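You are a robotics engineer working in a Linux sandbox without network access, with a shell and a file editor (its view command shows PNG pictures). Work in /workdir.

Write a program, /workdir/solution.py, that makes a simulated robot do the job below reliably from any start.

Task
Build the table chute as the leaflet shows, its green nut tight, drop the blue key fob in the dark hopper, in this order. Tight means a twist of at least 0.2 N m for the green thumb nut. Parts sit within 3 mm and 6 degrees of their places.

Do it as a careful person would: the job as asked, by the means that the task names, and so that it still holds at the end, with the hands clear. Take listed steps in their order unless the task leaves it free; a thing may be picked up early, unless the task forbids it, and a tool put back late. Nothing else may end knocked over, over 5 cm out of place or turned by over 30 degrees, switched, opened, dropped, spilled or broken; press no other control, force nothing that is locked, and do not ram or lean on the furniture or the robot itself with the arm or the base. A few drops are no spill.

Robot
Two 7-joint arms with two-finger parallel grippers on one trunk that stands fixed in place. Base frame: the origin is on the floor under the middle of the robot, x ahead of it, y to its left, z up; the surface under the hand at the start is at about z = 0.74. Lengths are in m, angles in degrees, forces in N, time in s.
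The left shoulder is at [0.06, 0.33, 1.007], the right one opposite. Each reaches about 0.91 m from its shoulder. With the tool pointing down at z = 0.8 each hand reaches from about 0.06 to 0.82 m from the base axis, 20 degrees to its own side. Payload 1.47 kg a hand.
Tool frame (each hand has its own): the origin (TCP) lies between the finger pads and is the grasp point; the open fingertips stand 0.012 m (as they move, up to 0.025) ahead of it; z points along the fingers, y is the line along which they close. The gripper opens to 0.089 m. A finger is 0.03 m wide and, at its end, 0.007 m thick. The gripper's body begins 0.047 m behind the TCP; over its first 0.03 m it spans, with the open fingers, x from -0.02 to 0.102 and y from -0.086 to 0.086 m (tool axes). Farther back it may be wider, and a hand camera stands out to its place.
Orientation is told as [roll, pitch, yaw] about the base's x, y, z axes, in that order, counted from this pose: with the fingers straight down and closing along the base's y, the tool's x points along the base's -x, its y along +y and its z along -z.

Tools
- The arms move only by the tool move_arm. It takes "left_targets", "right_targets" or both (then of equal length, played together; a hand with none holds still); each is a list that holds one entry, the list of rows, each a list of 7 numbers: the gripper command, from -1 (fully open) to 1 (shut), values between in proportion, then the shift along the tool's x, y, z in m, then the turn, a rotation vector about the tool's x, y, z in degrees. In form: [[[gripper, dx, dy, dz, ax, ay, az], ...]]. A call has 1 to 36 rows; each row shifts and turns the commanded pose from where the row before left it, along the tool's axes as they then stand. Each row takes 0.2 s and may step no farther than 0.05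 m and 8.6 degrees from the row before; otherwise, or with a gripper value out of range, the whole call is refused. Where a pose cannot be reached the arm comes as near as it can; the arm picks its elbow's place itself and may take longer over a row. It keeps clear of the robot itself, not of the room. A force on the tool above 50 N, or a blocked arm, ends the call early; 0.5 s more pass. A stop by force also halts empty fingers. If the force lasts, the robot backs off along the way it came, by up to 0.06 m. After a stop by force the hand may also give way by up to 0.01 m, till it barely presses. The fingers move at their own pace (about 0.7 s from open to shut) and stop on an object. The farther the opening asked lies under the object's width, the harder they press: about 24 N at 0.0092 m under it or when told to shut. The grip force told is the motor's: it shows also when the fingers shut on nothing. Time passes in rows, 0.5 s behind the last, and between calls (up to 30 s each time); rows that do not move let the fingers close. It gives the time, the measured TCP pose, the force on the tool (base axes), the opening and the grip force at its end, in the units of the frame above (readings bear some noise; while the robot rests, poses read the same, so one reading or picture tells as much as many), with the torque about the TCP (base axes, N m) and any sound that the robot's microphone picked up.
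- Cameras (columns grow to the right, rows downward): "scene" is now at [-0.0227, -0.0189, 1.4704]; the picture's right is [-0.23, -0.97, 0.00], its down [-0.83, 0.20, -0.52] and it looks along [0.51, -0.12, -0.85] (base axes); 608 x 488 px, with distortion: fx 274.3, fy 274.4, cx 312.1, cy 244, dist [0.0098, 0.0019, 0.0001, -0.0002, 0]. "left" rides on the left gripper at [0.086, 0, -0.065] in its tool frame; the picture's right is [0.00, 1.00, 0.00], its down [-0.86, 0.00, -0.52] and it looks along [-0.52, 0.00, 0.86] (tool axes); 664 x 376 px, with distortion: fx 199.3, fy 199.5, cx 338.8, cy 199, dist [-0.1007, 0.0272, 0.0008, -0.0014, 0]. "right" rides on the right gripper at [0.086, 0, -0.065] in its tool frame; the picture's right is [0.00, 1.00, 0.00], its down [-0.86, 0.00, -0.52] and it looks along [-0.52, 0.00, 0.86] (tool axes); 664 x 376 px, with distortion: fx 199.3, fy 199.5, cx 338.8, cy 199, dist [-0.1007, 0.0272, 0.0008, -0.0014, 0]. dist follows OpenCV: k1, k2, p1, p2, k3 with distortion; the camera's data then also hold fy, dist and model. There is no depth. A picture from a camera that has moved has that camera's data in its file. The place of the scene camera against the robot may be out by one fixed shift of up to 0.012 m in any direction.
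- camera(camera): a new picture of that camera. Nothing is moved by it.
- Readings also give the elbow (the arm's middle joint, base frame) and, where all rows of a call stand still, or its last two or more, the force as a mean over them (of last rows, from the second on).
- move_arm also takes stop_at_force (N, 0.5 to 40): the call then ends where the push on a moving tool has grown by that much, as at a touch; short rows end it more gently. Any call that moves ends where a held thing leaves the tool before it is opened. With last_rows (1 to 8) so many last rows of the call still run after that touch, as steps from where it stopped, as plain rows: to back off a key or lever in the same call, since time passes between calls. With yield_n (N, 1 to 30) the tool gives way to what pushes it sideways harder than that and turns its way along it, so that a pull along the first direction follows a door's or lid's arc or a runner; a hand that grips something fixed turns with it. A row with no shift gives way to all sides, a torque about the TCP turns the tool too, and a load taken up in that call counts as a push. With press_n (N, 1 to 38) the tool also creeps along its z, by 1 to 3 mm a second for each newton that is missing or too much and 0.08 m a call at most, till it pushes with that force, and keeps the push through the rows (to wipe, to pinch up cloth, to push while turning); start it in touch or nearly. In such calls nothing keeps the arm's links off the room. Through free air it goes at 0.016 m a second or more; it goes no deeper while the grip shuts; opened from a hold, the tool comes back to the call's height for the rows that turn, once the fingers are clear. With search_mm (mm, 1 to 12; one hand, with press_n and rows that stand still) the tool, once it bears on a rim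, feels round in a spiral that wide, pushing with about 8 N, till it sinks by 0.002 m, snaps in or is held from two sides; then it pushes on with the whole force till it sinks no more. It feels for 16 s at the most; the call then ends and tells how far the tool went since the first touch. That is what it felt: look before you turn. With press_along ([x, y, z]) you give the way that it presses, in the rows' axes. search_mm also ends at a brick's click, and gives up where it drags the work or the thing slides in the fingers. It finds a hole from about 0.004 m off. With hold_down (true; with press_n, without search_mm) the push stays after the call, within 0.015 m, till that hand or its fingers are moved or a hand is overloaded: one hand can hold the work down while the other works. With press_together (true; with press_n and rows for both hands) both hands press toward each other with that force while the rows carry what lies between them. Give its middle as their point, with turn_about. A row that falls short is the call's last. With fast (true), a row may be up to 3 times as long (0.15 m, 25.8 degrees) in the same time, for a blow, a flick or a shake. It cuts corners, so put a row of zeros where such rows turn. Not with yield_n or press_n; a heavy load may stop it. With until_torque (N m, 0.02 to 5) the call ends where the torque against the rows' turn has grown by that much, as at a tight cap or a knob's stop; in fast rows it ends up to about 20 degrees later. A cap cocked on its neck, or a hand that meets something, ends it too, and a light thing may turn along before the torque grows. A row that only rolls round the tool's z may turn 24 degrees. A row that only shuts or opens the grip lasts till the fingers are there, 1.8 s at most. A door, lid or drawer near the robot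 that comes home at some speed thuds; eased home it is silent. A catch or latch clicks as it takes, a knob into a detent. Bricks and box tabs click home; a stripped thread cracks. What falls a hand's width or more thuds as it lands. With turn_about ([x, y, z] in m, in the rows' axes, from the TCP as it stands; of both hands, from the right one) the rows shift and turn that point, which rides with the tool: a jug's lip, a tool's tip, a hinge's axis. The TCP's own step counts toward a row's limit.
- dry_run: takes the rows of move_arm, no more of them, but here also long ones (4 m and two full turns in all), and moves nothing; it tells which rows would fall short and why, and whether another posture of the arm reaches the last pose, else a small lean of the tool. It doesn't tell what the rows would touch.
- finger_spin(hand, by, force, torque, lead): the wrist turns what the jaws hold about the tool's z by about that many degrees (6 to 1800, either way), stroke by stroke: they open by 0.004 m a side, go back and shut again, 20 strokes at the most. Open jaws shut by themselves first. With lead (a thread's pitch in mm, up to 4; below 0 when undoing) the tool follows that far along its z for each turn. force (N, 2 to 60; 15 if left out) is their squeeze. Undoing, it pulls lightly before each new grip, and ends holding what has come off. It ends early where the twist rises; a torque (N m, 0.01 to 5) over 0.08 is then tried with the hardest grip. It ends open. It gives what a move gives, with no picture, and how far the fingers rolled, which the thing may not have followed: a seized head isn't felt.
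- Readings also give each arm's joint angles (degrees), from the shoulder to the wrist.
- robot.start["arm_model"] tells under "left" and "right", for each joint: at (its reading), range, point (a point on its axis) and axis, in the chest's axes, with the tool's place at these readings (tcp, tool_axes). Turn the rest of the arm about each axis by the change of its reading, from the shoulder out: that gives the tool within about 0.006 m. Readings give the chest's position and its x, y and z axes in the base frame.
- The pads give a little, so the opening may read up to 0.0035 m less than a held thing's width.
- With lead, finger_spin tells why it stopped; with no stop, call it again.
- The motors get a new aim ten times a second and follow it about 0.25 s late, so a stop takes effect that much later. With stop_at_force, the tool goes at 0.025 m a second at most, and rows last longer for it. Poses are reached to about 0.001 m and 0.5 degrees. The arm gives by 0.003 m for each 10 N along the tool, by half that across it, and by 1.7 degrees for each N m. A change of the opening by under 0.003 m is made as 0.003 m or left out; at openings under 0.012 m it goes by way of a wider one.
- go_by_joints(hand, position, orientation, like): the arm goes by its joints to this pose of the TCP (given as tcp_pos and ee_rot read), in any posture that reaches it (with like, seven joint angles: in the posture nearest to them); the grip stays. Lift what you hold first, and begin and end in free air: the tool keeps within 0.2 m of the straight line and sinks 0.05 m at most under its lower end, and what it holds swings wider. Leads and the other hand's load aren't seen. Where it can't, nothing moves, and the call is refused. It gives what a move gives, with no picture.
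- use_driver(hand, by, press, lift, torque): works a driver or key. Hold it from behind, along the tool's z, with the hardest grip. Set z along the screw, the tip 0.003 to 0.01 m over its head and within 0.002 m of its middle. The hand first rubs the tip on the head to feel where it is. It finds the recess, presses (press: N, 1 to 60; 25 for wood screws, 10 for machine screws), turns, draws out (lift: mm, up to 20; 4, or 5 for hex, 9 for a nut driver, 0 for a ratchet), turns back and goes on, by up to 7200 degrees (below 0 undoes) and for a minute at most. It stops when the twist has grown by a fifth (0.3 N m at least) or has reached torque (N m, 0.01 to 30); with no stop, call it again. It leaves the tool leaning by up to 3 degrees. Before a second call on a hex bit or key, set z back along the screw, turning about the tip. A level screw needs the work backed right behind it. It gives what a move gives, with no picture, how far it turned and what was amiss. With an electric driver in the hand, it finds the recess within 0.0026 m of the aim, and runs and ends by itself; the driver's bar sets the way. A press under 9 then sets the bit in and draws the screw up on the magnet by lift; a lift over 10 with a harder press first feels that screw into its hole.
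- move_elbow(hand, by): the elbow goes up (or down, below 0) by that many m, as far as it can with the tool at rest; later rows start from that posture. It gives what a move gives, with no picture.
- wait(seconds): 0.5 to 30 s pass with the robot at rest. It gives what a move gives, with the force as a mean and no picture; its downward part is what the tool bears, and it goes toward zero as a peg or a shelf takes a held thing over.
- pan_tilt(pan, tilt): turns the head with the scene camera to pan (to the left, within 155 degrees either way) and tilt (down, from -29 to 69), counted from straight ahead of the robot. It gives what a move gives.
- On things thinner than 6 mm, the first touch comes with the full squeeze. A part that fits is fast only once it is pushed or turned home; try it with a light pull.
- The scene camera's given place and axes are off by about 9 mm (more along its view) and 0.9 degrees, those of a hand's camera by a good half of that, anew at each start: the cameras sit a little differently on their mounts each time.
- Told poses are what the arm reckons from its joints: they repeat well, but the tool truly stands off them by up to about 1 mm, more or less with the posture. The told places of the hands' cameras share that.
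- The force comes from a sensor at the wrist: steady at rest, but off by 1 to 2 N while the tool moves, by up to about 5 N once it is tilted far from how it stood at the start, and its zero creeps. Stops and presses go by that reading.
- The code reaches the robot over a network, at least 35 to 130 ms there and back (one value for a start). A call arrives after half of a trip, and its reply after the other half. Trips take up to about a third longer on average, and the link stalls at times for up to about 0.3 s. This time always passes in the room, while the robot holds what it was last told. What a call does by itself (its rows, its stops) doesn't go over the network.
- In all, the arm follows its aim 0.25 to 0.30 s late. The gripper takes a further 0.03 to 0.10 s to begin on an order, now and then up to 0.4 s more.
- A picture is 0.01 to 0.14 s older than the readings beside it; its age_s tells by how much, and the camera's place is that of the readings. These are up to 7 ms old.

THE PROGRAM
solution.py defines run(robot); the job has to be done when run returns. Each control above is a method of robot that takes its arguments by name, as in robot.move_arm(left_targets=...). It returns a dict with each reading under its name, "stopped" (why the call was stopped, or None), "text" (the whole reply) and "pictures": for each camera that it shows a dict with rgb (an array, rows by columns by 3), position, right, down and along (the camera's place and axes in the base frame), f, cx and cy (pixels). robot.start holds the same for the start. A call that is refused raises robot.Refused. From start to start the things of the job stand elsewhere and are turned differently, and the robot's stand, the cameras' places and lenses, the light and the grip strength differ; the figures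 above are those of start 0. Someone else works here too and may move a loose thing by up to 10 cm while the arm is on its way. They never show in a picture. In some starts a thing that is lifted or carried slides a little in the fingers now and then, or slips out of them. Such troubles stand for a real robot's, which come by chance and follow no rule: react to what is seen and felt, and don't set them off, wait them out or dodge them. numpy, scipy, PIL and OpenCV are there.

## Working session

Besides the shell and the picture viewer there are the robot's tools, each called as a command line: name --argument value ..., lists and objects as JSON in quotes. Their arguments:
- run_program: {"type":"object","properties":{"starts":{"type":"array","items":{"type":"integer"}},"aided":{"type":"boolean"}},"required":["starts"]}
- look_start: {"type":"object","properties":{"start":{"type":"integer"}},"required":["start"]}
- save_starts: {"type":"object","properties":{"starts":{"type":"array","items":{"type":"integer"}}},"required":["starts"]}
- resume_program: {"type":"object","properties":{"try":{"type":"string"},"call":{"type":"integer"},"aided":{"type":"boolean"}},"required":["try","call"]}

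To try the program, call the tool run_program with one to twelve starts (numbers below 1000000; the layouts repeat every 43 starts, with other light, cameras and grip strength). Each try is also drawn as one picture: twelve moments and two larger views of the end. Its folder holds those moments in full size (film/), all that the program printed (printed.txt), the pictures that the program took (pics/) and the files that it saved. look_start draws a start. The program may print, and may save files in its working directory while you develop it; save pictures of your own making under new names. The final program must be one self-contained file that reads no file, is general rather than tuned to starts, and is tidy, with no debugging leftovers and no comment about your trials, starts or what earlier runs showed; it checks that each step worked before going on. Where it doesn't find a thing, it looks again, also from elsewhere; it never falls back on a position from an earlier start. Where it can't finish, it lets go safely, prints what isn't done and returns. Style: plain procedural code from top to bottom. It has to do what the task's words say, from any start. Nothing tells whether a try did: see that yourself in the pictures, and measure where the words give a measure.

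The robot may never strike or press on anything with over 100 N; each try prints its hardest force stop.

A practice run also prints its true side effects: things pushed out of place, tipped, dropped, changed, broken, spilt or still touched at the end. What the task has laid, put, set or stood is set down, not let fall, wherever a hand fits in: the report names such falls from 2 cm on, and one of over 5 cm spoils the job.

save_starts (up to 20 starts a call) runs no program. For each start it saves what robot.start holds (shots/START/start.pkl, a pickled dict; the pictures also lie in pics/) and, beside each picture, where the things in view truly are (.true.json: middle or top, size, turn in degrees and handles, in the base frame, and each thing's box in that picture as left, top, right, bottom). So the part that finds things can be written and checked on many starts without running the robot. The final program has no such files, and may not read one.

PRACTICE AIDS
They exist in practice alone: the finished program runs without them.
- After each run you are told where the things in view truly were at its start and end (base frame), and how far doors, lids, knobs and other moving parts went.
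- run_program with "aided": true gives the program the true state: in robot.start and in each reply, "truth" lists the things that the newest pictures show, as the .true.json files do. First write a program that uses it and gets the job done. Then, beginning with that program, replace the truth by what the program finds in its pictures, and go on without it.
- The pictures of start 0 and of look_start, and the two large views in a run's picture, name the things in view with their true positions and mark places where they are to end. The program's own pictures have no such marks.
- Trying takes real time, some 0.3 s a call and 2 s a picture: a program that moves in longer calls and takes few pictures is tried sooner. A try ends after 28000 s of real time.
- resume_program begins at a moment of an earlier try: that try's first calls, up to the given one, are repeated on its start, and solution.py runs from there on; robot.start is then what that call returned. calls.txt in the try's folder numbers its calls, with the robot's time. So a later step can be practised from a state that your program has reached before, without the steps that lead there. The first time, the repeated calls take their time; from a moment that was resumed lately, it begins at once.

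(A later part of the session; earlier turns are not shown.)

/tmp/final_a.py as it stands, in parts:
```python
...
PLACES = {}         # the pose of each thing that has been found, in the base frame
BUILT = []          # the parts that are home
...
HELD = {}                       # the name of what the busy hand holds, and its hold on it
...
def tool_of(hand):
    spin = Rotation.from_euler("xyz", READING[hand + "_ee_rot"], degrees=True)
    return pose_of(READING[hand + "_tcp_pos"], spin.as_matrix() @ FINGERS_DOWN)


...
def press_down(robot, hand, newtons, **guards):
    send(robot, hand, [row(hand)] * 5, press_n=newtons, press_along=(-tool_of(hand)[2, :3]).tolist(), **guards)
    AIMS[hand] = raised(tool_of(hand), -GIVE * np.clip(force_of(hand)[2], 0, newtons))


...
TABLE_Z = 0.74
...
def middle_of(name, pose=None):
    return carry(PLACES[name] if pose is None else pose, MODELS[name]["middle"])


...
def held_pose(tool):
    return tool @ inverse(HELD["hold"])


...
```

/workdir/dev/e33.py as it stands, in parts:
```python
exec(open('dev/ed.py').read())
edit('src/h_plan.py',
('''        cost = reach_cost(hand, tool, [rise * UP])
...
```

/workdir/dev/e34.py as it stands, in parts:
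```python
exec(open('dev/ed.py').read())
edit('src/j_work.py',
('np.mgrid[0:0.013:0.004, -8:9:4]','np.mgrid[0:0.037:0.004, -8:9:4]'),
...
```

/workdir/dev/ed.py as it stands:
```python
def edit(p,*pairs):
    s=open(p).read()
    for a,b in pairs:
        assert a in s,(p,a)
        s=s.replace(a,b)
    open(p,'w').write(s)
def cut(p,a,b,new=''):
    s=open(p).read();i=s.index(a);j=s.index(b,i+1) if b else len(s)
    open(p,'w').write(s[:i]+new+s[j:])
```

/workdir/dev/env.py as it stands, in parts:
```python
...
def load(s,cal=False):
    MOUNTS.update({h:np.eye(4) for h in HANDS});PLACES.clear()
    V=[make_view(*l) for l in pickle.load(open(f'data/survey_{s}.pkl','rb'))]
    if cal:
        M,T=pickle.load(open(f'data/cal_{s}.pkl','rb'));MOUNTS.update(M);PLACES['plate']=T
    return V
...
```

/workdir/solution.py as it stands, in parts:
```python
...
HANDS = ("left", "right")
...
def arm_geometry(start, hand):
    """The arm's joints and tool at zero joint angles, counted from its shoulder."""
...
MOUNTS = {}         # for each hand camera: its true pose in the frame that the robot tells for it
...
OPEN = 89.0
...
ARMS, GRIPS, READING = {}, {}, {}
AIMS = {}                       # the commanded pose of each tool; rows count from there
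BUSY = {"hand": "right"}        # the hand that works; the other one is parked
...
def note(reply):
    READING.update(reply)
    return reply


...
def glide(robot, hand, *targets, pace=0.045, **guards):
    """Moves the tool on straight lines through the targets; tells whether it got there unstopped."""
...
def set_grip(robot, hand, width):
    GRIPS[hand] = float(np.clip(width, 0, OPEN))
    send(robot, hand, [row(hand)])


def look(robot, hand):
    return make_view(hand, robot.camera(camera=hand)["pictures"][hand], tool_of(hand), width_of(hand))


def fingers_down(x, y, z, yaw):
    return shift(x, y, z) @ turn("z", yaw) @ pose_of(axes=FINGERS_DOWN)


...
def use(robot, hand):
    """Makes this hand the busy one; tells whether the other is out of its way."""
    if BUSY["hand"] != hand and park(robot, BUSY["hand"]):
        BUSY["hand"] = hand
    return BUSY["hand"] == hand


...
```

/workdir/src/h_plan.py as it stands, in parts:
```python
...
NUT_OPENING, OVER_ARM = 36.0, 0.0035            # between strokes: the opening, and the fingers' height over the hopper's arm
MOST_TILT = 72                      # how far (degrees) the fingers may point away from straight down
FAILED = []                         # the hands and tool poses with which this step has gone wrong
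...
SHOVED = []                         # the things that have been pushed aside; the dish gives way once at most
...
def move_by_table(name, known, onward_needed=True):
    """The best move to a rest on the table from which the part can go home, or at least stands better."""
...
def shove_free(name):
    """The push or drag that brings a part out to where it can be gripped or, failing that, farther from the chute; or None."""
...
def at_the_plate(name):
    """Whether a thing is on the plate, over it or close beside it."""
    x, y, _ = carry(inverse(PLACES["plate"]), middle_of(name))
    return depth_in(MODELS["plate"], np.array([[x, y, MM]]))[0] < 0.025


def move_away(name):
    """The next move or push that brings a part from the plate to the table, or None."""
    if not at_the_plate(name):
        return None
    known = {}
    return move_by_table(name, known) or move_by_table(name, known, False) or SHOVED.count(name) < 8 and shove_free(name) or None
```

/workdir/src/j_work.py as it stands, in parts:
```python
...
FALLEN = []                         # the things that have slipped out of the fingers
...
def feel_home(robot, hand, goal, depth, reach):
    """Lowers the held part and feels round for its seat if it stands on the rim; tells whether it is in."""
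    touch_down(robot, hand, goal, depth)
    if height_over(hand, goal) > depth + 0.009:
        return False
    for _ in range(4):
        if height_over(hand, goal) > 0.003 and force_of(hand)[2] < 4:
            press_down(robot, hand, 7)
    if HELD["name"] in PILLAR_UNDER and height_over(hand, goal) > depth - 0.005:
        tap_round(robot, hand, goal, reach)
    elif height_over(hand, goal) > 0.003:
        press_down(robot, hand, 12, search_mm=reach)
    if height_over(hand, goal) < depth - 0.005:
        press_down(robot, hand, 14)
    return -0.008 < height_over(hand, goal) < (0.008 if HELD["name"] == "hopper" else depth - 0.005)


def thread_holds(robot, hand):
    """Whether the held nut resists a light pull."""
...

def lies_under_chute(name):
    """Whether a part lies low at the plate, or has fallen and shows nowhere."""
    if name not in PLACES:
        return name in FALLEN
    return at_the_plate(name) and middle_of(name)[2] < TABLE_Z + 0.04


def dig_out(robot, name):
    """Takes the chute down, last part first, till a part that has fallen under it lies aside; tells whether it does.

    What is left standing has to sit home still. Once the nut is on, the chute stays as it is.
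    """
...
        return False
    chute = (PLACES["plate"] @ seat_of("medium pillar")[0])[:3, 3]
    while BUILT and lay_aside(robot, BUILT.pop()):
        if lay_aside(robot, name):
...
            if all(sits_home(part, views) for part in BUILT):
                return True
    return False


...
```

```bash
cd /workdir && python3 - <<'E'
import sys;sys.path.insert(0,'dev')
from ed import *
edit('src/h_plan.py',
('''def move_away(name):
    """The next move or push that brings a part from the plate to the table, or None."""
    if not at_the_plate(name):
        return None
    known = {}
    return move_by_table(name, known) or move_by_table(name, known, False) or SHOVED.count(name) < 8 and shove_free(name) or None
''','''def lies_low(name):
    return middle_of(name)[2] < TABLE_Z + 0.03


def move_away(name):
    """The next move that brings a part from the plate to the table or, if it lies loose there, the next push; or None."""
    if not at_the_plate(name):
        return None
    known, may_push = {}, lies_low(name) and SHOVED.count(name) < 8
    return move_by_table(name, known) or move_by_table(name, known, False) or may_push and shove_free(name) or None
'''),
('''MOST_TILT = 72 ''','''BESIDE_SLOT = 0.0055                # a sign that ends farther from its aim has sunk down outside its slot
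MOST_TILT = 72 '''))
cut('src/j_work.py','def lies_under_chute','def dig_out')
edit('src/j_work.py',
('''    What is left standing has to sit home still. Once the nut is on, the chute stays as it is.
    """
    if "nut" in BUILT or not lies_under_chute(name):
''','''    A fallen part that shows nowhere counts as lying there. What is left standing has to sit home still.
    Once the nut is on, the chute stays as it is.
    """
    buried = at_the_plate(name) and lies_low(name) if name in PLACES else name in FALLEN
    if "nut" in BUILT or not buried:
'''),
('''        press_down(robot, hand, 14)
    return''','''        press_down(robot, hand, 14)
    off_aim = middle_of(HELD["name"], held_pose(tool_of(hand))) - middle_of(HELD["name"], goal)
    if HELD["name"] == "sign" and np.linalg.norm(off_aim[:2]) > BESIDE_SLOT:
        return False
    return'''))
E
cat src/*.py > solution.py && cp solution.py /tmp/final_b.py && diff /tmp/final_a.py solution.py; python3 -c "import solution" && (python3 -m pyflakes solution.py 2>/dev/null; awk 'length>132' solution.py | wc -l); grep -n "def middle_of" -A3 solution.py
```

```text
1102a1103
> BESIDE_SLOT = 0.0055                # a sign that ends farther from its aim has sunk down outside its slot
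1583a1585,1602
> def at_the_plate(name):
>     """Whether a thing is on the plate, over it or close beside it."""
>     x, y, _ = carry(inverse(PLACES["plate"]), middle_of(name))
>     return depth_in(MODELS["plate"], np.array([[x, y, MM]]))[0] < 0.025
> 
> 
> def lies_low(name):
>     return middle_of(name)[2] < TABLE_Z + 0.03
> 
> 
> def move_away(name):
>     """The next move that brings a part from the plate to the table or, if it lies loose there, the next push; or None."""
>     if not at_the_plate(name):
>         return None
>     known, may_push = {}, lies_low(name) and SHOVED.count(name) < 8
>     return move_by_table(name, known) or move_by_table(name, known, False) or may_push and shove_free(name) or None
> 
> 
1944a1964,1966
>     off_aim = middle_of(HELD["name"], held_pose(tool_of(hand))) - middle_of(HELD["name"], goal)
>     if HELD["name"] == "sign" and np.linalg.norm(off_aim[:2]) > BESIDE_SLOT:
>         return False
2114,2115c2136,2137
< def build(robot, name):
<     """Brings one part home; tells whether that worked."""
---
> def work_on(robot, name, plan):
>     """Makes the moves that a plan gives for one part, as long as there are any; tells whether the part has come home."""
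2121c2143
<         move, lost = name in PLACES and next_move(name), None
---
>         move, lost = name in PLACES and plan(name), None
2133a2156,2178
> def lay_aside(robot, name):
>     work_on(robot, name, move_away)
>     return name in PLACES and not at_the_plate(name)
> 
> 
> def dig_out(robot, name):
>     """Takes the chute down, last part first, till a part that has fallen under it lies aside; tells whether it does.
> 
>     A fallen part that shows nowhere counts as lying there. What is left standing has to sit home still.
>     Once the nut is on, the chute stays as it is.
>     """
>     buried = at_the_plate(name) and lies_low(name) if name in PLACES else name in FALLEN
>     if "nut" in BUILT or not buried:
>         return False
>     chute = (PLACES["plate"] @ seat_of("medium pillar")[0])[:3, 3]
>     while BUILT and lay_aside(robot, BUILT.pop()):
>         if lay_aside(robot, name):
>             views = look_round(robot, nearest_hand(chute), chute, 0.96, 0.07)
>             if all(sits_home(part, views) for part in BUILT):
>                 return True
>     return False
> 
> 
2163,2164c2208,2214
<         for name in ORDER:
<             if not build(robot, name):
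---
>         for _ in range(3 * len(ORDER)):
>             name = ORDER[len(BUILT)]
>             if work_on(robot, name, next_move):
>                 BUILT.append(name)
>             elif not dig_out(robot, name):
>                 break
>             if len(BUILT) == len(ORDER):
2166d2215
<             BUILT.append(name)
0
901:def middle_of(name, pose=None):
902-    return carry(PLACES[name] if pose is None else pose, MODELS[name]["middle"])
903-
904-
```

run_program --starts '[1060,1061,1062,1063]'

```text
start 1060: the program ran to its end; ended at 905 s after 447 calls; force stops 0; side effects: none; picture: runs/040_start1060/film.png
truly, at the start (base frame, m): short pillar middle [0.691, 0.476, 0.773], turned -138.0 degrees; low slide section middle [0.384, 0.324, 0.774], turned -98.0 degrees; medium pillar middle [0.616, 0.332, 0.797], turned -60.0 degrees; medium slide section middle [0.305, 0.425, 0.777], turned -81.0 degrees; tall pillar middle [0.586, 0.384, 0.818], turned -60.0 degrees; high-walled slide section middle [0.279, 0.324, 0.781], turned 57.0 degrees; dark hopper middle [0.527, -0.25, 0.762], turned -81.0 degrees; green sign middle [0.305, -0.332, 0.763], turned -124.0 degrees; orange dish guard middle [0.304, -0.094, 0.745], turned 157.0 degrees; green thumb nut middle [0.636, -0.311, 0.747], turned -9.0 degrees; blue key fob middle [0.385, -0.213, 0.755], turned -124.0 degrees; dark hopper top [0.499, -0.254, 0.754], turned -81.0 degrees; print board middle [0.343, -0.275, 0.751], turned -124.0 degrees; clear dish middle [0.313, 0.15, 0.769], turned 98.0 degrees
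truly, at the end (base frame, m): low slide section middle [0.44, 0.022, 0.834], turned -90.0 degrees; medium pillar middle [0.44, 0.096, 0.799], turned -90.0 degrees; medium slide section middle [0.44, 0.089, 0.873], turned -90.0 degrees; tall pillar middle [0.44, 0.163, 0.82], turned 90.0 degrees; high-walled slide section middle [0.44, 0.158, 0.92], turned -90.0 degrees; dark hopper middle [0.469, 0.162, 0.984], turned -90.0 degrees; green sign middle [0.392, 0.096, 0.765], turned 90.0 degrees; orange dish guard middle [0.44, -0.146, 0.793], turned 180.0 degrees; green thumb nut middle [0.522, 0.162, 0.983], turned 54.0 degrees; blue key fob middle [0.439, -0.108, 0.757], turned -91.0 degrees; dark hopper top [0.44, 0.163, 0.976], turned -90.0 degrees

start 1061: the program ran to its end; ended at 860 s after 470 calls; force stops 0; side effects: none; picture: runs/040_start1061/film.png
truly, at the start (base frame, m): short pillar middle [0.448, 0.268, 0.773], turned -27.0 degrees; low slide section middle [0.511, 0.169, 0.774], turned -93.0 degrees; medium pillar middle [0.771, 0.17, 0.797], turned -64.0 degrees; medium slide section middle [0.623, 0.304, 0.777], turned -91.0 degrees; tall pillar middle [0.744, 0.224, 0.818], turned -64.0 degrees; high-walled slide section middle [0.476, 0.041, 0.781], turned 14.0 degrees; dark hopper middle [0.73, -0.402, 0.762], turned -74.0 degrees; green sign middle [0.485, -0.366, 0.763], turned -93.0 degrees; orange dish guard middle [0.54, -0.522, 0.745], turned 148.0 degrees; green thumb nut middle [0.767, -0.296, 0.747], turned 151.0 degrees; blue key fob middle [0.492, -0.223, 0.755], turned -93.0 degrees; dark hopper top [0.702, -0.41, 0.754], turned -74.0 degrees
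truly, at the end (base frame, m): low slide section middle [0.64, -0.127, 0.834], turned -90.0 degrees; medium pillar middle [0.64, -0.054, 0.799], turned 0.0 degrees; medium slide section middle [0.64, -0.061, 0.873], turned -90.0 degrees; tall pillar middle [0.64, 0.013, 0.82], turned -90.0 degrees; high-walled slide section middle [0.64, 0.008, 0.92], turned -90.0 degrees; dark hopper middle [0.669, 0.012, 0.984], turned -90.0 degrees; green sign middle [0.592, -0.054, 0.765], turned 91.0 degrees; orange dish guard middle [0.64, -0.296, 0.793], turned 180.0 degrees; green thumb nut middle [0.722, 0.012, 0.983], turned 173.0 degrees; blue key fob middle [0.649, -0.256, 0.756], turned -77.0 degrees; dark hopper top [0.64, 0.012, 0.976], turned -90.0 degrees

start 1062: the program ran to its end; ended at 1038 s after 526 calls; force stops 0; side effects: none; picture: runs/040_start1062/film.png
truly, at the start (base frame, m): short pillar middle [0.408, 0.282, 0.773], turned 123.0 degrees; low slide section middle [0.508, 0.241, 0.774], turned -80.0 degrees; medium pillar middle [0.735, 0.375, 0.797], turned -78.0 degrees; medium slide section middle [0.487, 0.386, 0.777], turned -105.0 degrees; tall pillar middle [0.722, 0.434, 0.818], turned -78.0 degrees; high-walled slide section middle [0.748, 0.207, 0.781], turned -144.0 degrees; dark hopper middle [0.579, -0.429, 0.762], turned -175.0 degrees; green sign middle [0.445, -0.332, 0.763], turned -87.0 degrees; orange dish guard middle [0.452, -0.423, 0.745], turned 13.0 degrees; green thumb nut middle [0.684, -0.393, 0.747], turned -94.0 degrees; blue key fob middle [0.437, -0.189, 0.755], turned -87.0 degrees; dark hopper top [0.577, -0.401, 0.754], turned -175.0 degrees; print board middle [0.441, -0.264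, 0.751], turned -87.0 degrees; clear dish middle [0.461, -0.002, 0.769], turned 30.0 degrees
truly, at the end (base frame, m): short pillar middle [0.59, -0.021, 0.781], turned -90.0 degrees; low slide section middle [0.591, -0.028, 0.834], turned -90.0 degrees; medium pillar middle [0.59, 0.046, 0.799], turned 90.0 degrees; medium slide section middle [0.59, 0.04, 0.873], turned -90.0 degrees; tall pillar middle [0.59, 0.113, 0.82], turned 180.0 degrees; high-walled slide section middle [0.59, 0.108, 0.92], turned -90.0 degrees; dark hopper middle [0.619, 0.113, 0.984], turned -90.0 degrees; green sign middle [0.542, 0.046, 0.765], turned 90.0 degrees; orange dish guard middle [0.59, -0.196, 0.793], turned -180.0 degrees; green thumb nut middle [0.672, 0.112, 0.983], turned 26.0 degrees; blue key fob middle [0.576, -0.111, 0.751], turned -90.0 degrees; dark hopper top [0.59, 0.113, 0.976], turned -90.0 degrees

start 1063: the program ran to its end; ended at 998 s after 485 calls; force stops 0; side effects: none; picture: runs/040_start1063/film.png
truly, at the start (base frame, m): short pillar middle [0.372, 0.286, 0.773], turned -57.0 degrees; low slide section middle [0.416, 0.189, 0.774], turned -69.0 degrees; medium pillar middle [0.631, 0.353, 0.797], turned -108.0 degrees; medium slide section middle [0.508, 0.41, 0.777], turned -92.0 degrees; tall pillar middle [0.65, 0.41, 0.818], turned -108.0 degrees; high-walled slide section middle [0.368, 0.359, 0.781], turned -80.0 degrees; dark hopper middle [0.609, -0.222, 0.762], turned -96.0 degrees; green sign middle [0.387, -0.258, 0.763], turned -90.0 degrees; orange dish guard middle [0.475, -0.22, 0.745], turned -95.0 degrees; green thumb nut middle [0.437, -0.342, 0.747], turned 80.0 degrees; blue key fob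 middle [0.387, -0.115, 0.755], turned -90.0 degrees; dark hopper top [0.581, -0.219, 0.754], turned -96.0 degrees; print board middle [0.387, -0.19, 0.751], turned -90.0 degrees; clear dish middle [0.54, -0.066, 0.772], turned -87.0 degrees
truly, at the end (base frame, m): low slide section middle [0.541, 0.022, 0.834], turned -90.0 degrees; medium pillar middle [0.54, 0.096, 0.799], turned -90.0 degrees; medium slide section middle [0.54, 0.09, 0.873], turned -90.0 degrees; tall pillar middle [0.54, 0.163, 0.82], turned 90.0 degrees; high-walled slide section middle [0.54, 0.158, 0.92], turned -90.0 degrees; dark hopper middle [0.569, 0.162, 0.984], turned -90.0 degrees; green sign middle [0.492, 0.096, 0.765], turned 90.0 degrees; orange dish guard middle [0.54, -0.144, 0.793], turned 180.0 degrees; green thumb nut middle [0.622, 0.162, 0.983], turned 90.0 degrees; blue key fob middle [0.538, -0.05, 0.756], turned -55.0 degrees; dark hopper top [0.54, 0.162, 0.976], turned -90.0 degrees
```

run_program --starts '[1064,1065,1066,1067,1068,1069]'

```text
start 1064: the program ran to its end; ended at 1049 s after 575 calls; force stops 0; side effects: none; picture: runs/041_start1064/film.png
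truly, at the start (base frame, m): short pillar middle [0.634, 0.036, 0.781], turned -112.0 degrees; low slide section middle [0.562, 0.188, 0.774], turned -58.0 degrees; medium pillar middle [0.779, 0.324, 0.797], turned -58.0 degrees; medium slide section middle [0.494, 0.329, 0.777], turned -89.0 degrees; tall pillar middle [0.748, 0.375, 0.818], turned -58.0 degrees; high-walled slide section middle [0.89, 0.151, 0.781], turned -134.0 degrees; dark hopper middle [0.661, -0.362, 0.762], turned -80.0 degrees; green sign middle [0.509, -0.343, 0.763], turned -88.0 degrees; orange dish guard middle [0.498, 0.047, 0.745], turned 152.0 degrees; green thumb nut middle [0.62, -0.515, 0.747], turned 4.0 degrees; blue key fob middle [0.505, -0.2, 0.755], turned -88.0 degrees; dark hopper top [0.633, -0.367, 0.754], turned -80.0 degrees
truly, at the end (base frame, m): low slide section middle [0.641, -0.078, 0.834], turned -90.0 degrees; medium pillar middle [0.64, -0.004, 0.799], turned 90.0 degrees; medium slide section middle [0.641, -0.011, 0.873], turned -90.0 degrees; tall pillar middle [0.64, 0.063, 0.82], turned -180.0 degrees; high-walled slide section middle [0.64, 0.058, 0.92], turned -90.0 degrees; dark hopper middle [0.669, 0.062, 0.984], turned -90.0 degrees; green sign middle [0.592, -0.004, 0.765], turned 90.0 degrees; orange dish guard middle [0.64, -0.244, 0.793], turned -180.0 degrees; green thumb nut middle [0.722, 0.062, 0.983], turned -178.0 degrees; blue key fob middle [0.614, -0.205, 0.756], turned -40.0 degrees; dark hopper top [0.64, 0.062, 0.976], turned -90.0 degrees

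start 1065: the program ran to its end; ended at 754 s after 397 calls; force stops 0; side effects: none; picture: runs/041_start1065/film.png
truly, at the start (base frame, m): short pillar middle [0.397, 0.012, 0.773], turned -97.0 degrees; low slide section middle [0.59, 0.166, 0.774], turned -117.0 degrees; medium pillar middle [0.614, 0.33, 0.797], turned -80.0 degrees; medium slide section middle [0.367, 0.255, 0.777], turned -82.0 degrees; tall pillar middle [0.604, 0.389, 0.818], turned -80.0 degrees; high-walled slide section middle [0.329, -0.06, 0.781], turned -57.0 degrees; dark hopper middle [0.493, -0.367, 0.762], turned -61.0 degrees; green sign middle [0.349, -0.321, 0.763], turned -86.0 degrees; orange dish guard middle [0.433, -0.52, 0.745], turned -42.0 degrees; green thumb nut middle [0.604, -0.366, 0.747], turned -88.0 degrees; blue key fob middle [0.337, -0.178, 0.755], turned -86.0 degrees; dark hopper top [0.468, -0.38, 0.754], turned -61.0 degrees; clear dish middle [0.49, -0.166, 0.772], turned -90.0 degrees; print board middle [0.343, -0.253, 0.751], turned -86.0 degrees
truly, at the end (base frame, m): low slide section middle [0.49, -0.078, 0.834], turned -90.0 degrees; medium pillar middle [0.49, -0.004, 0.799], turned -90.0 degrees; medium slide section middle [0.49, -0.011, 0.873], turned -90.0 degrees; tall pillar middle [0.49, 0.063, 0.82], turned -180.0 degrees; high-walled slide section middle [0.49, 0.058, 0.92], turned -90.0 degrees; dark hopper middle [0.519, 0.062, 0.984], turned -90.0 degrees; green sign middle [0.442, -0.004, 0.765], turned 90.0 degrees; orange dish guard middle [0.49, -0.246, 0.793], turned 180.0 degrees; green thumb nut middle [0.572, 0.062, 0.983], turned 5.0 degrees; blue key fob middle [0.501, -0.202, 0.756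], turned -71.0 degrees; dark hopper top [0.49, 0.063, 0.976], turned -90.0 degrees

start 1066: the program ran to its end; ended at 864 s after 455 calls; force stops 0; side effects: none; picture: runs/041_start1066/film.png
truly, at the start (base frame, m): short pillar middle [0.344, 0.214, 0.773], turned -31.0 degrees; low slide section middle [0.436, 0.249, 0.774], turned -105.0 degrees; medium pillar middle [0.642, 0.383, 0.797], turned -114.0 degrees; medium slide section middle [0.328, 0.337, 0.777], turned -60.0 degrees; tall pillar middle [0.667, 0.438, 0.818], turned -114.0 degrees; high-walled slide section middle [0.62, 0.181, 0.781], turned 21.0 degrees; dark hopper middle [0.489, -0.244, 0.762], turned 89.0 degrees; green sign middle [0.35, -0.358, 0.763], turned -80.0 degrees; orange dish guard middle [0.459, -0.381, 0.745], turned -26.0 degrees; green thumb nut middle [0.537, -0.471, 0.747], turned 89.0 degrees; blue key fob middle [0.325, -0.217, 0.755], turned -80.0 degrees; dark hopper top [0.517, -0.245, 0.754], turned 89.0 degrees; clear dish middle [0.361, 0.076, 0.769], turned 77.0 degrees
truly, at the end (base frame, m): low slide section middle [0.49, -0.028, 0.834], turned -90.0 degrees; medium pillar middle [0.49, 0.046, 0.799], turned -90.0 degrees; medium slide section middle [0.49, 0.04, 0.873], turned -90.0 degrees; tall pillar middle [0.49, 0.113, 0.82], turned 180.0 degrees; high-walled slide section middle [0.49, 0.108, 0.92], turned -90.0 degrees; dark hopper middle [0.519, 0.112, 0.984], turned -90.0 degrees; green sign middle [0.442, 0.046, 0.765], turned 90.0 degrees; orange dish guard middle [0.49, -0.196, 0.793], turned -180.0 degrees; green thumb nut middle [0.572, 0.112, 0.983], turned 179.0 degrees; blue key fob middle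 [0.489, -0.151, 0.757], turned 96.0 degrees; dark hopper top [0.49, 0.112, 0.976], turned -90.0 degrees

start 1067: the program ran to its end; ended at 923 s after 496 calls; force stops 0; side effects: none; picture: runs/041_start1067/film.png
truly, at the start (base frame, m): short pillar middle [0.712, 0.185, 0.773], turned -127.0 degrees; low slide section middle [0.532, 0.222, 0.774], turned -58.0 degrees; medium pillar middle [0.599, 0.41, 0.797], turned -81.0 degrees; medium slide section middle [0.466, 0.387, 0.777], turned -96.0 degrees; tall pillar middle [0.589, 0.469, 0.818], turned -81.0 degrees; high-walled slide section middle [0.383, -0.047, 0.781], turned -145.0 degrees; dark hopper middle [0.564, -0.291, 0.762], turned 163.0 degrees; green sign middle [0.401, -0.391, 0.763], turned -85.0 degrees; orange dish guard middle [0.444, -0.342, 0.756], turned 106.0 degrees; green thumb nut middle [0.487, -0.443, 0.747], turned 144.0 degrees; blue key fob middle [0.387, -0.248, 0.755], turned -85.0 degrees; dark hopper top [0.572, -0.264, 0.754], turned 163.0 degrees
truly, at the end (base frame, m): low slide section middle [0.541, -0.027, 0.834], turned -90.0 degrees; medium pillar middle [0.54, 0.046, 0.799], turned -90.0 degrees; medium slide section middle [0.54, 0.039, 0.873], turned -90.0 degrees; tall pillar middle [0.54, 0.113, 0.82], turned -180.0 degrees; high-walled slide section middle [0.54, 0.108, 0.92], turned -90.0 degrees; dark hopper middle [0.569, 0.113, 0.984], turned -90.0 degrees; green sign middle [0.492, 0.047, 0.765], turned 90.0 degrees; orange dish guard middle [0.54, -0.194, 0.793], turned -180.0 degrees; green thumb nut middle [0.622, 0.112, 0.983], turned -45.0 degrees; blue key fob middle [0.56, -0.104, 0.756], turned -74.0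 degrees; dark hopper top [0.54, 0.113, 0.976], turned -90.0 degrees

start 1068: the program ran to its end; ended at 980 s after 511 calls; force stops 0; side effects: none; picture: runs/041_start1068/film.png
truly, at the start (base frame, m): short pillar middle [0.76, 0.286, 0.773], turned -117.0 degrees; low slide section middle [0.468, 0.135, 0.774], turned -57.0 degrees; medium pillar middle [0.629, 0.299, 0.797], turned -90.0 degrees; medium slide section middle [0.477, 0.274, 0.777], turned -97.0 degrees; tall pillar middle [0.629, 0.359, 0.818], turned -90.0 degrees; high-walled slide section middle [0.664, 0.097, 0.781], turned -3.0 degrees; dark hopper middle [0.648, -0.408, 0.762], turned -75.0 degrees; green sign middle [0.501, -0.501, 0.763], turned -64.0 degrees; orange dish guard middle [0.441, -0.048, 0.745], turned 81.0 degrees; green thumb nut middle [0.723, -0.172, 0.747], turned 53.0 degrees; blue key fob middle [0.438, -0.373, 0.755], turned -64.0 degrees; dark hopper top [0.621, -0.415, 0.754], turned -75.0 degrees
truly, at the end (base frame, m): low slide section middle [0.591, -0.128, 0.834], turned -90.0 degrees; medium pillar middle [0.59, -0.054, 0.799], turned -90.0 degrees; medium slide section middle [0.59, -0.061, 0.873], turned -90.0 degrees; tall pillar middle [0.59, 0.013, 0.82], turned 0.0 degrees; high-walled slide section middle [0.59, 0.008, 0.92], turned -90.0 degrees; dark hopper middle [0.619, 0.012, 0.984], turned -90.0 degrees; green sign middle [0.542, -0.054, 0.765], turned 90.0 degrees; orange dish guard middle [0.59, -0.296, 0.793], turned 180.0 degrees; green thumb nut middle [0.672, 0.012, 0.983], turned 85.0 degrees; blue key fob middle [0.585, -0.199, 0.762], turned 96.0 degrees; dark hopper top [0.59, 0.013, 0.976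], turned -90.0 degrees; print board middle [0.47, -0.439, 0.751], turned -64.0 degrees

start 1069: the program ran to its end; ended at 911 s after 454 calls; force stops 0; side effects: none; picture: runs/041_start1069/film.png
truly, at the start (base frame, m): short pillar middle [0.703, 0.124, 0.773], turned -69.0 degrees; low slide section middle [0.388, 0.1, 0.774], turned -57.0 degrees; medium pillar middle [0.632, 0.313, 0.797], turned -129.0 degrees; medium slide section middle [0.499, 0.337, 0.777], turned -70.0 degrees; tall pillar middle [0.67, 0.36, 0.818], turned -129.0 degrees; high-walled slide section middle [0.398, 0.284, 0.781], turned 34.0 degrees; dark hopper middle [0.536, -0.345, 0.762], turned -118.0 degrees; green sign middle [0.367, -0.276, 0.763], turned -94.0 degrees; orange dish guard middle [0.384, 0.003, 0.745], turned 99.0 degrees; green thumb nut middle [0.65, -0.168, 0.747], turned -68.0 degrees; blue key fob middle [0.378, -0.133, 0.755], turned -94.0 degrees; dark hopper top [0.511, -0.332, 0.754], turned -118.0 degrees
truly, at the end (base frame, m): low slide section middle [0.541, -0.078, 0.834], turned -90.0 degrees; medium pillar middle [0.54, -0.004, 0.799], turned -90.0 degrees; medium slide section middle [0.54, -0.01, 0.873], turned -90.0 degrees; tall pillar middle [0.54, 0.063, 0.82], turned 90.0 degrees; high-walled slide section middle [0.54, 0.058, 0.92], turned -90.0 degrees; dark hopper middle [0.569, 0.062, 0.984], turned -90.0 degrees; green sign middle [0.492, -0.004, 0.765], turned 90.0 degrees; orange dish guard middle [0.54, -0.246, 0.793], turned -180.0 degrees; green thumb nut middle [0.622, 0.062, 0.983], turned -15.0 degrees; blue key fob middle [0.54, -0.2, 0.762], turned -90.0 degrees; dark hopper top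 [0.54, 0.062, 0.976], turned -90.0 degrees
```

```bash
cd /workdir && for d in runs/040_* runs/041_*; do cmp -s solution.py $d/solution.py && echo "$d same file, printed: [$(cat $d/printed.txt)] looks: $(grep -c camera $d/calls.txt)"; done; grep -n -i -E "truth|pickle|open\(|_log|inject|trial|start [0-9]" solution.py; python3 - <<'E'
import glob
from PIL import Image, ImageDraw
D=sorted(glob.glob('runs/040_*')+glob.glob('runs/041_*'))
W=Image.new('RGB',(4*420,3*330))
for i,d in enumerate(D):
    im=Image.open(sorted(glob.glob(d+'/film/*.png'))[-1]).convert('RGB');w,h=im.size
    im=im.crop((int(w*.17),int(h*.08),int(w*.83),int(h*.73))).resize((420,330),Image.LANCZOS)
    ImageDraw.Draw(im).text((4,4),d[-4:],fill=(255,255,0));W.paste(im,((i%4)*420,(i//4)*330))
W.save('/tmp/ends.png')
E
```

```text
runs/040_start1060 same file, printed: [] looks: 70
runs/040_start1061 same file, printed: [] looks: 63
runs/040_start1062 same file, printed: [] looks: 74
runs/040_start1063 same file, printed: [] looks: 76
runs/041_start1064 same file, printed: [] looks: 80
runs/041_start1065 same file, printed: [] looks: 63
runs/041_start1066 same file, printed: [] looks: 64
runs/041_start1067 same file, printed: [] looks: 68
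runs/041_start1068 same file, printed: [] looks: 72
runs/041_start1069 same file, printed: [] looks: 68
```

View /tmp/ends.png

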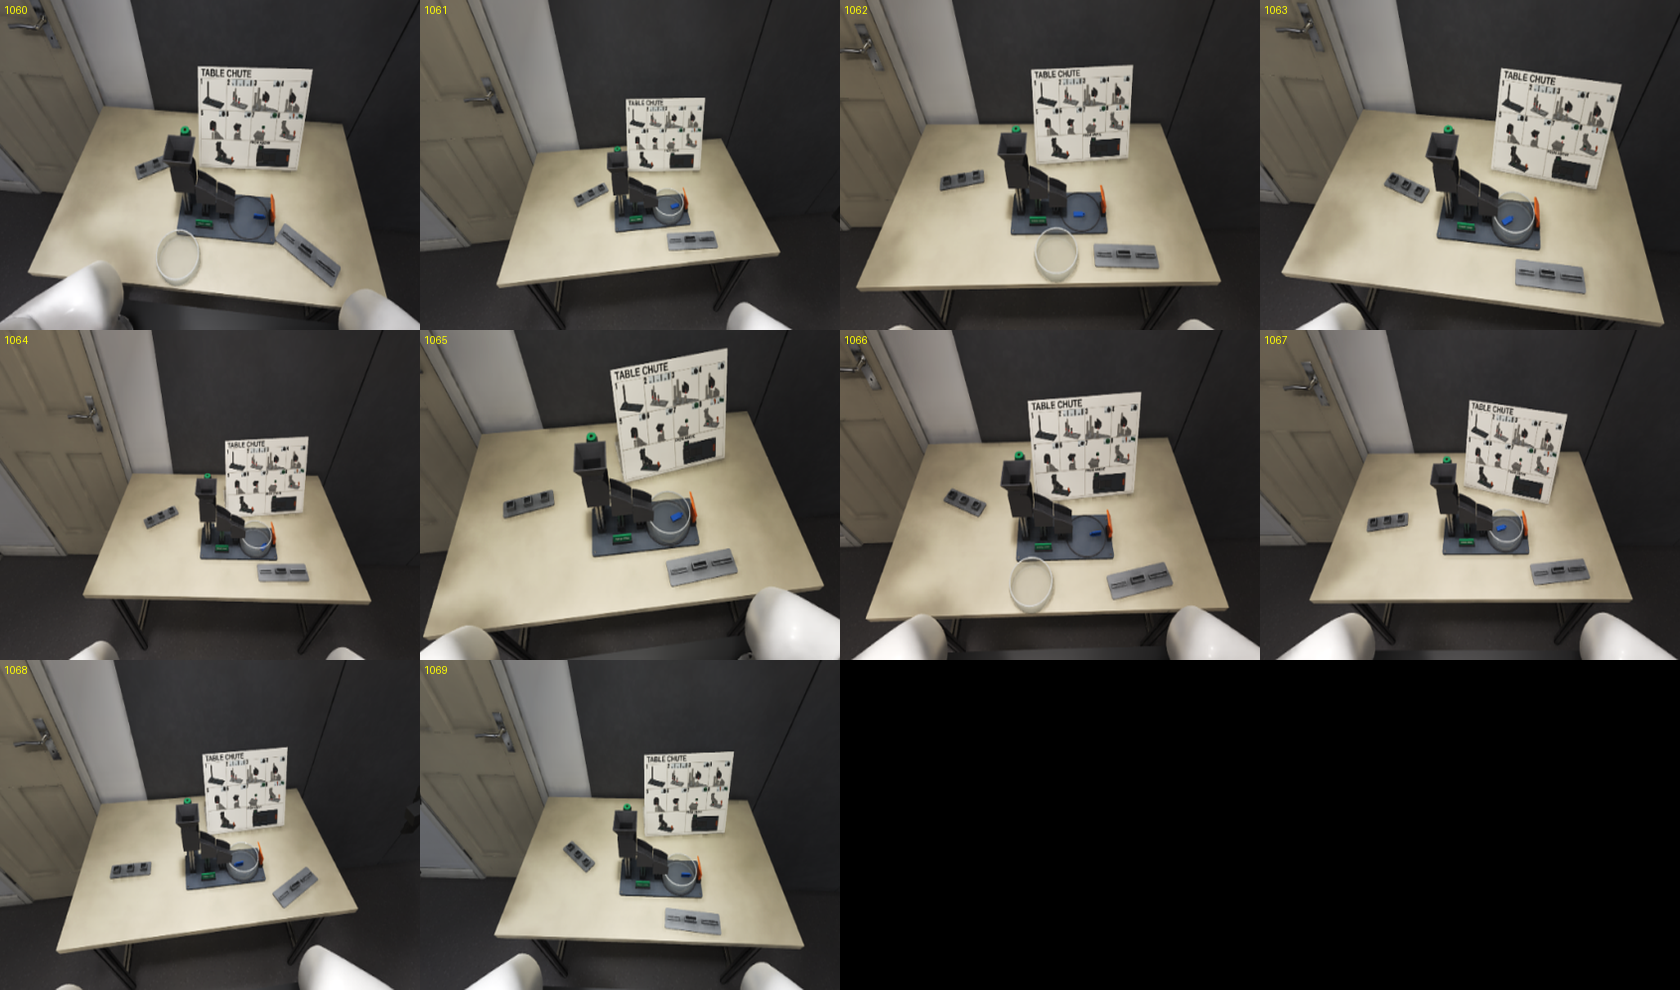

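```bash
cd /workdir && head -c 1200 dev/dish.py; echo; ls runs | sed 's/_start.*//' | uniq -c | tr '\n' ' '; echo; for d in runs/00[0-9]_* runs/01[0-9]_*; do n=$(grep -c -i dish $d/solution.py); echo -n "$(basename $d):$n/$(wc -l < $d/solution.py) "; done; echo; grep -l -i "dish" runs/*/printed.txt | head; grep -h "MOVED clear dish" runs/*/dev.txt | cut -c1-130 | head -20; ls *.md notes* 2>/dev/null; python3 - <<'E'
import json,glob
for s in (28,30,34):
    for f in sorted(glob.glob(f'shots/{s}/pics/*.true.json')):
        J=json.load(open(f));print(s,f[-20:],[k for k in J],[t for t in J['things'] if 'dish'==t['name'][-4:] or 'goal' in json.dumps(t)])
E
```

```text
def run(robot):
    note(robot.start)
    for hand in HANDS:
        ARMS[hand], AIMS[hand] = arm_geometry(robot.start, hand), tool_of(hand)
        GRIPS[hand], MOUNTS[hand] = OPEN, np.eye(4)
    T = {t["name"]: t for t in robot.start["truth"] if "centre" in t}
    x, y, z = T["clear dish"]["centre"]
    seated = z > 0.771
    h = "right" if seated else "left"
    BUSY["hand"] = "left" if seated else "right"
    use(robot, h)
    set_grip(robot, h, 30)
    y += 0.072
    to = (0.33, -0.02 + 0.072) if seated else (x, y - 0.085)
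    glide(robot, h, fingers_down(x, y, 1.1, 0), fingers_down(x, y, 0.85, 0))
    glide(robot, h, fingers_down(x, y, z + 0.021, 0), stop_at_force=6)
    set_grip(robot, h, 0)
    glide(robot, h, fingers_down(x, y, 0.87, 0), fingers_down(*to, 0.87, 0))
    glide(robot, h, fingers_down(*to, 0.775, 0), stop_at_force=4)
    set_grip(robot, h, 30)
    glide(robot, h, fingers_down(*to, 0.95, 0))
    look(robot, h)
    if not seated:
        h = "right"
        use(robot, h)
        set_grip(robot, h, 0)
        travel(robot, h, fingers_down(0.34, -0.15, 0.95, 0))
        glide(robot, h, fingers_down(0.35, -0.165, 0.8, 0), fingers_down(0.35, -0.165, 0.7675, 0), st
      1 004       1 005       1 006      12 007       1 008       1 009       4 010       6 011       1 012       1 013       1 014       1 015       3 016       1 017       4 018       4 019       4 020      12 021      12 022      12 023       9 024      12 025       1 026       1 027       2 028      10 029       1 030       1 031      10 032       1 033      10 034      10 035       1 036      10 037      10 038       4 039       4 040       6 041 
004_start4:0/67 005_start2:0/77 006_start34:0/258 007_start0:2/753 007_start11:2/753 007_start14:2/753 007_start17:2/753 007_start22:2/753 007_start23:2/753 007_start30:2/753 007_start32:2/753 007_start38:2/753 007_start4:2/753 007_start7:2/753 007_start9:2/753 008_start0:12/1478 009_start0:33/1745 010_start0:33/1760 010_start1:33/1760 010_start2:33/1760 010_start3:33/1760 011_start10:33/1783 011_start15:33/1783 011_start2:33/1783 011_start5:33/1783 011_start6:33/1783 011_start8:33/1783 012_start1:34/1808 013_start3:34/1804 014_start0:34/1795 015_start0:34/1816 016_start0:35/1928 016_start1:35/1928 016_start3:35/1928 017_start1:36/1948 018_start11:39/2068 018_start14:39/2068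 018_start2:39/2068 018_start5:39/2068 019_start17:31/2215 019_start22:31/2215 019_start4:31/2215 019_start9:31/2215 
 697 1551.3    #MOVED clear dish [0.355, 0.133, 0.769] 179.0 -> [0.319, 0.147, 0.764] -180.0 0
 509 1115.7    #MOVED clear dish [0.406, 0.005, 0.769] 67.0 -> [0.369, 0.006, 0.764] 65.0 0
 133  303.8    #MOVED clear dish [0.442, -0.024, 0.767] 123.0 -> [0.421, -0.053, 0.764] 121.0 0
  84  169.4    #MOVED clear dish [0.54, -0.216, 0.772] -90.0 -> [0.536, -0.211, 0.778] -86.0 4
  88  175.6      #MOVED clear dish [0.536, -0.209, 0.775] -85.0 -> [0.538, -0.213, 0.772] -85.0 0
 837 1605.8    #MOVED clear dish [0.505, -0.044, 0.769] 142.0 -> [0.468, -0.043, 0.764] 142.0 0
 394  795.2    #MOVED clear dish [0.406, 0.005, 0.769] 67.0 -> [0.369, 0.006, 0.764] 65.0 0
 491  894.7    #MOVED clear dish [0.505, -0.044, 0.769] 142.0 -> [0.467, -0.043, 0.764] 141.0 0
 586 1005.8    #MOVED clear dish [0.355, 0.133, 0.769] 179.0 -> [0.319, 0.144, 0.764] 179.0 0
 356  752.4    #MOVED clear dish [0.362, -0.021, 0.769] 40.0 -> [0.323, -0.028, 0.764] 39.0 0
 338  713.4    #MOVED clear dish [0.297, -0.029, 0.769] 45.0 -> [0.26, -0.035, 0.764] 44.0 0
 445  868.5    #MOVED clear dish [0.461, 0.02, 0.769] 173.0 -> [0.428, 0.008, 0.764] 171.0 0
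 376  761.8    #MOVED clear dish [0.313, 0.15, 0.769] 98.0 -> [0.282, 0.172, 0.764] 102.0 0
 448  820.3    #MOVED clear dish [0.461, -0.002, 0.769] 30.0 -> [0.426, -0.019, 0.764] 30.0 0
 454  983.7    #MOVED clear dish [0.361, 0.075, 0.769] 77.0 -> [0.324, 0.085, 0.764] 77.0 0
 372  957.9    #MOVED clear dish [0.406, 0.005, 0.769] 67.0 -> [0.369, 0.006, 0.764] 65.0 0
   5    9.4  #MOVED clear dish [0.327, 0.046, 0.764] -89.0 -> [0.327, 0.047, 0.773] -89.0 7
   6   10.4  #MOVED clear dish [0.327, 0.047, 0.773] -89.0 -> [0.49, -0.165, 0.848] -89.0 8
   7   13.2  #MOVED clear dish [0.49, -0.165, 0.848] -89.0 -> [0.49, -0.166, 0.782] -89.0 8
   8   16.7  #MOVED clear dish [0.49, -0.166, 0.782] -89.0 -> [0.49, -0.165, 0.772] -89.0 0
28 s/000_left.true.json ['time_s', 'things'] [{'name': 'clear dish', 'centre': [0.313, 0.15, 0.769], 'size': [0.152, 0.148, 0.049], 'yaw': 98.0, 'tilt': 4, 'foot_top_z': [0.739, 0.8], 'box': [276, 84, 345, 157]}]
28 /000_right.true.json ['time_s', 'things'] [{'name': 'clear dish', 'centre': [0.313, 0.15, 0.769], 'size': [0.152, 0.148, 0.049], 'yaw': 98.0, 'tilt': 4, 'foot_top_z': [0.739, 0.8], 'box': [422, 51, 504, 134]}]
28 /000_scene.true.json ['time_s', 'things'] [{'name': 'clear dish', 'centre': [0.313, 0.15, 0.769], 'size': [0.152, 0.148, 0.049], 'yaw': 98.0, 'tilt': 4, 'foot_top_z': [0.739, 0.8], 'box': [262, 206, 307, 250]}]
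30 s/000_left.true.json ['time_s', 'things'] []
30 /000_right.true.json ['time_s', 'things'] []
30 /000_scene.true.json ['time_s', 'things'] []
34 s/000_left.true.json ['time_s', 'things'] [{'name': 'clear dish', 'centre': [0.361, 0.076, 0.769], 'size': [0.152, 0.148, 0.049], 'yaw': 77.0, 'tilt': 4, 'foot_top_z': [0.738, 0.8], 'box': [277, 85, 351, 161]}]
34 /000_right.true.json ['time_s', 'things'] [{'name': 'clear dish', 'centre': [0.361, 0.076, 0.769], 'size': [0.152, 0.148, 0.049], 'yaw': 77.0, 'tilt': 4, 'foot_top_z': [0.738, 0.8], 'box': [399, 90, 467, 157]}]
34 /000_scene.true.json ['time_s', 'things'] [{'name': 'clear dish', 'centre': [0.361, 0.076, 0.769], 'size': [0.152, 0.148, 0.049], 'yaw': 77.0, 'tilt': 4, 'foot_top_z': [0.738, 0.8], 'box': [263, 237, 310, 282]}]
```

look_start --start 1062

```text
time: 0.0
left_tcp_pos: [0.3592, 0.156, 1.1144]
left_ee_rot: [0.0, 0.0, 0.0]
left_force: [0.0, 0.0, 0.0]
left_moment: [0.0, 0.0, 0.0]
left_grip_width: 0.0888
left_grip_force: 0.0
left_joint angles: [43.1, -25.2, -9.6, 116.6, -4.1, 88.3, -145.5]
left_elbow: [0.009, 0.39, 1.2939]
right_tcp_pos: [0.4398, -0.2599, 1.1087]
right_ee_rot: [0.0, 0.0, 0.0]
right_force: [0.0, 0.0, 0.0]
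right_moment: [0.0, 0.0, 0.0]
right_grip_width: 0.0888
right_grip_force: 0.1
right_joint angles: [92.5, -42.2, -53.7, 109.0, -33.1, 97.8, -137.7]
right_elbow: [0.11, -0.5021, 1.2451]
chest position: [0.0002, 0.0002, 1.0069]
chest axes: [[1.0, 0.0004, 0.0], [-0.0004, 1.0, 0.0], [0.0, 0.0, 1.0]]
head pan, tilt: [-1.5, 50.8]
pictures: runs/042_start1062/pics/000_scene.png, runs/042_start1062/pics/000_right.png, runs/042_start1062/pics/000_left.png
```

```bash
cd /workdir && cat > /tmp/dish2.py <<'E'


def run(robot):
    note(robot.start)
    for hand in HANDS:
        ARMS[hand], AIMS[hand] = arm_geometry(robot.start, hand), tool_of(hand)
        GRIPS[hand], MOUNTS[hand] = OPEN, np.eye(4)
    T = {t["name"]: t for t in robot.start["truth"] if "centre" in t}
    x, y, z = T["clear dish"]["centre"]
    seated = z > 0.771
    h = "right"
    BUSY["hand"] = "left"
    use(robot, h)
    set_grip(robot, h, 30)
    y -= 0.072
    to = (0.68, -0.20 - 0.072) if seated else (0.59, -0.116 - 0.072)
    glide(robot, h, fingers_down(x, y, 1.1, 0), fingers_down(x, y, 0.85, 0))
    glide(robot, h, fingers_down(x, y, z + 0.021, 0), stop_at_force=6)
    set_grip(robot, h, 0)
    glide(robot, h, fingers_down(x, y, 0.87, 0), fingers_down(*to, 0.87, 0))
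    glide(robot, h, fingers_down(*to, 0.775, 0), stop_at_force=4)
    set_grip(robot, h, 30)
    glide(robot, h, fingers_down(*to, 0.95, 0))
    look(robot, h)
E
cat src/*.py /tmp/dish2.py > solution.py; ls runs | tail -n 30 | head -0; grep -l "clear dish" runs/*/solution.py | head; for d in $(grep -l "seated = z" runs/*/solution.py); do echo $d; cat $(dirname $d)/printed.txt; done
```

```text
runs/008_start0/solution.py
runs/009_start0/solution.py
runs/010_start0/solution.py
runs/010_start1/solution.py
runs/010_start2/solution.py
runs/010_start3/solution.py
runs/011_start10/solution.py
runs/011_start15/solution.py
runs/011_start2/solution.py
runs/011_start5/solution.py
runs/028_start104/solution.py
runs/028_start27/solution.py
```

run_program --starts '[1062,1065]' --aided true

```text
start 1062: the program ran to its end; ended at 20 s after 10 calls; force stops 0; side effects: none; picture: runs/043_start1062/film.png
truly, at the start (base frame, m): short pillar middle [0.408, 0.282, 0.773], turned 123.0 degrees; low slide section middle [0.508, 0.241, 0.774], turned -80.0 degrees; medium pillar middle [0.735, 0.375, 0.797], turned -78.0 degrees; medium slide section middle [0.487, 0.386, 0.777], turned -105.0 degrees; tall pillar middle [0.722, 0.434, 0.818], turned -78.0 degrees; high-walled slide section middle [0.748, 0.207, 0.781], turned -144.0 degrees; dark hopper middle [0.579, -0.429, 0.762], turned -175.0 degrees; green sign middle [0.445, -0.332, 0.763], turned -87.0 degrees; orange dish guard middle [0.452, -0.423, 0.745], turned 13.0 degrees; green thumb nut middle [0.684, -0.393, 0.747], turned -94.0 degrees; blue key fob middle [0.437, -0.189, 0.755], turned -87.0 degrees; dark hopper top [0.577, -0.401, 0.754], turned -175.0 degrees; print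 board middle [0.441, -0.264, 0.751], turned -87.0 degrees; clear dish middle [0.461, -0.002, 0.769], turned 30.0 degrees
truly, at the end (base frame, m): short pillar middle [0.408, 0.282, 0.773], turned 123.0 degrees; low slide section middle [0.508, 0.241, 0.774], turned -80.0 degrees; medium pillar middle [0.735, 0.375, 0.797], turned -78.0 degrees; medium slide section middle [0.487, 0.386, 0.777], turned -105.0 degrees; tall pillar middle [0.722, 0.434, 0.818], turned -78.0 degrees; high-walled slide section middle [0.748, 0.207, 0.781], turned -144.0 degrees; dark hopper middle [0.579, -0.429, 0.762], turned -175.0 degrees; green sign middle [0.445, -0.332, 0.763], turned -87.0 degrees; orange dish guard middle [0.452, -0.423, 0.745], turned 13.0 degrees; green thumb nut middle [0.684, -0.393, 0.747], turned -94.0 degrees; blue key fob middle [0.437, -0.189, 0.755], turned -87.0 degrees; dark hopper top [0.577, -0.401, 0.754], turned -175.0 degrees; clear dish middle [0.591, -0.117, 0.772], turned 27.0 degrees; print board middle [0.441, -0.264, 0.751], turned -87.0 degrees; chute leaflet middle [0.92, -0.139, 0.873], turned -86.0 degrees

start 1065: the program ran to its end; ended at 18 s after 10 calls; force stops 0; side effects: none; picture: runs/043_start1065/film.png
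truly, at the start (base frame, m): short pillar middle [0.397, 0.012, 0.773], turned -97.0 degrees; low slide section middle [0.59, 0.166, 0.774], turned -117.0 degrees; medium pillar middle [0.614, 0.33, 0.797], turned -80.0 degrees; medium slide section middle [0.367, 0.255, 0.777], turned -82.0 degrees; tall pillar middle [0.604, 0.389, 0.818], turned -80.0 degrees; high-walled slide section middle [0.329, -0.06, 0.781], turned -57.0 degrees; dark hopper middle [0.493, -0.367, 0.762], turned -61.0 degrees; green sign middle [0.349, -0.321, 0.763], turned -86.0 degrees; orange dish guard middle [0.433, -0.52, 0.745], turned -42.0 degrees; green thumb nut middle [0.604, -0.366, 0.747], turned -88.0 degrees; blue key fob middle [0.337, -0.178, 0.755], turned -86.0 degrees; dark hopper top [0.468, -0.38, 0.754], turned -61.0 degrees; clear dish middle [0.49, -0.166, 0.772], turned -90.0 degrees; print board middle [0.343, -0.253, 0.751], turned -86.0 degrees
truly, at the end (base frame, m): short pillar middle [0.397, 0.012, 0.773], turned -97.0 degrees; low slide section middle [0.59, 0.166, 0.774], turned -117.0 degrees; medium pillar middle [0.614, 0.33, 0.797], turned -80.0 degrees; medium slide section middle [0.367, 0.255, 0.777], turned -82.0 degrees; tall pillar middle [0.604, 0.389, 0.818], turned -80.0 degrees; high-walled slide section middle [0.329, -0.06, 0.781], turned -57.0 degrees; dark hopper middle [0.493, -0.367, 0.762], turned -61.0 degrees; green sign middle [0.349, -0.321, 0.763], turned -86.0 degrees; orange dish guard middle [0.433, -0.52, 0.745], turned -42.0 degrees; green thumb nut middle [0.604, -0.366, 0.747], turned -88.0 degrees; blue key fob middle [0.337, -0.178, 0.755], turned -86.0 degrees; dark hopper top [0.468, -0.38, 0.754], turned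 -61.0 degrees; chute leaflet middle [0.826, -0.216, 0.873], turned -84.0 degrees; clear dish middle [0.655, -0.21, 0.764], turned -79.0 degrees; print board middle [0.343, -0.253, 0.751], turned -86.0 degrees
```

```bash
cd /workdir && cp /tmp/final_b.py solution.py && cmp solution.py runs/041_start1069/solution.py && echo restored
```

```text
restored
```

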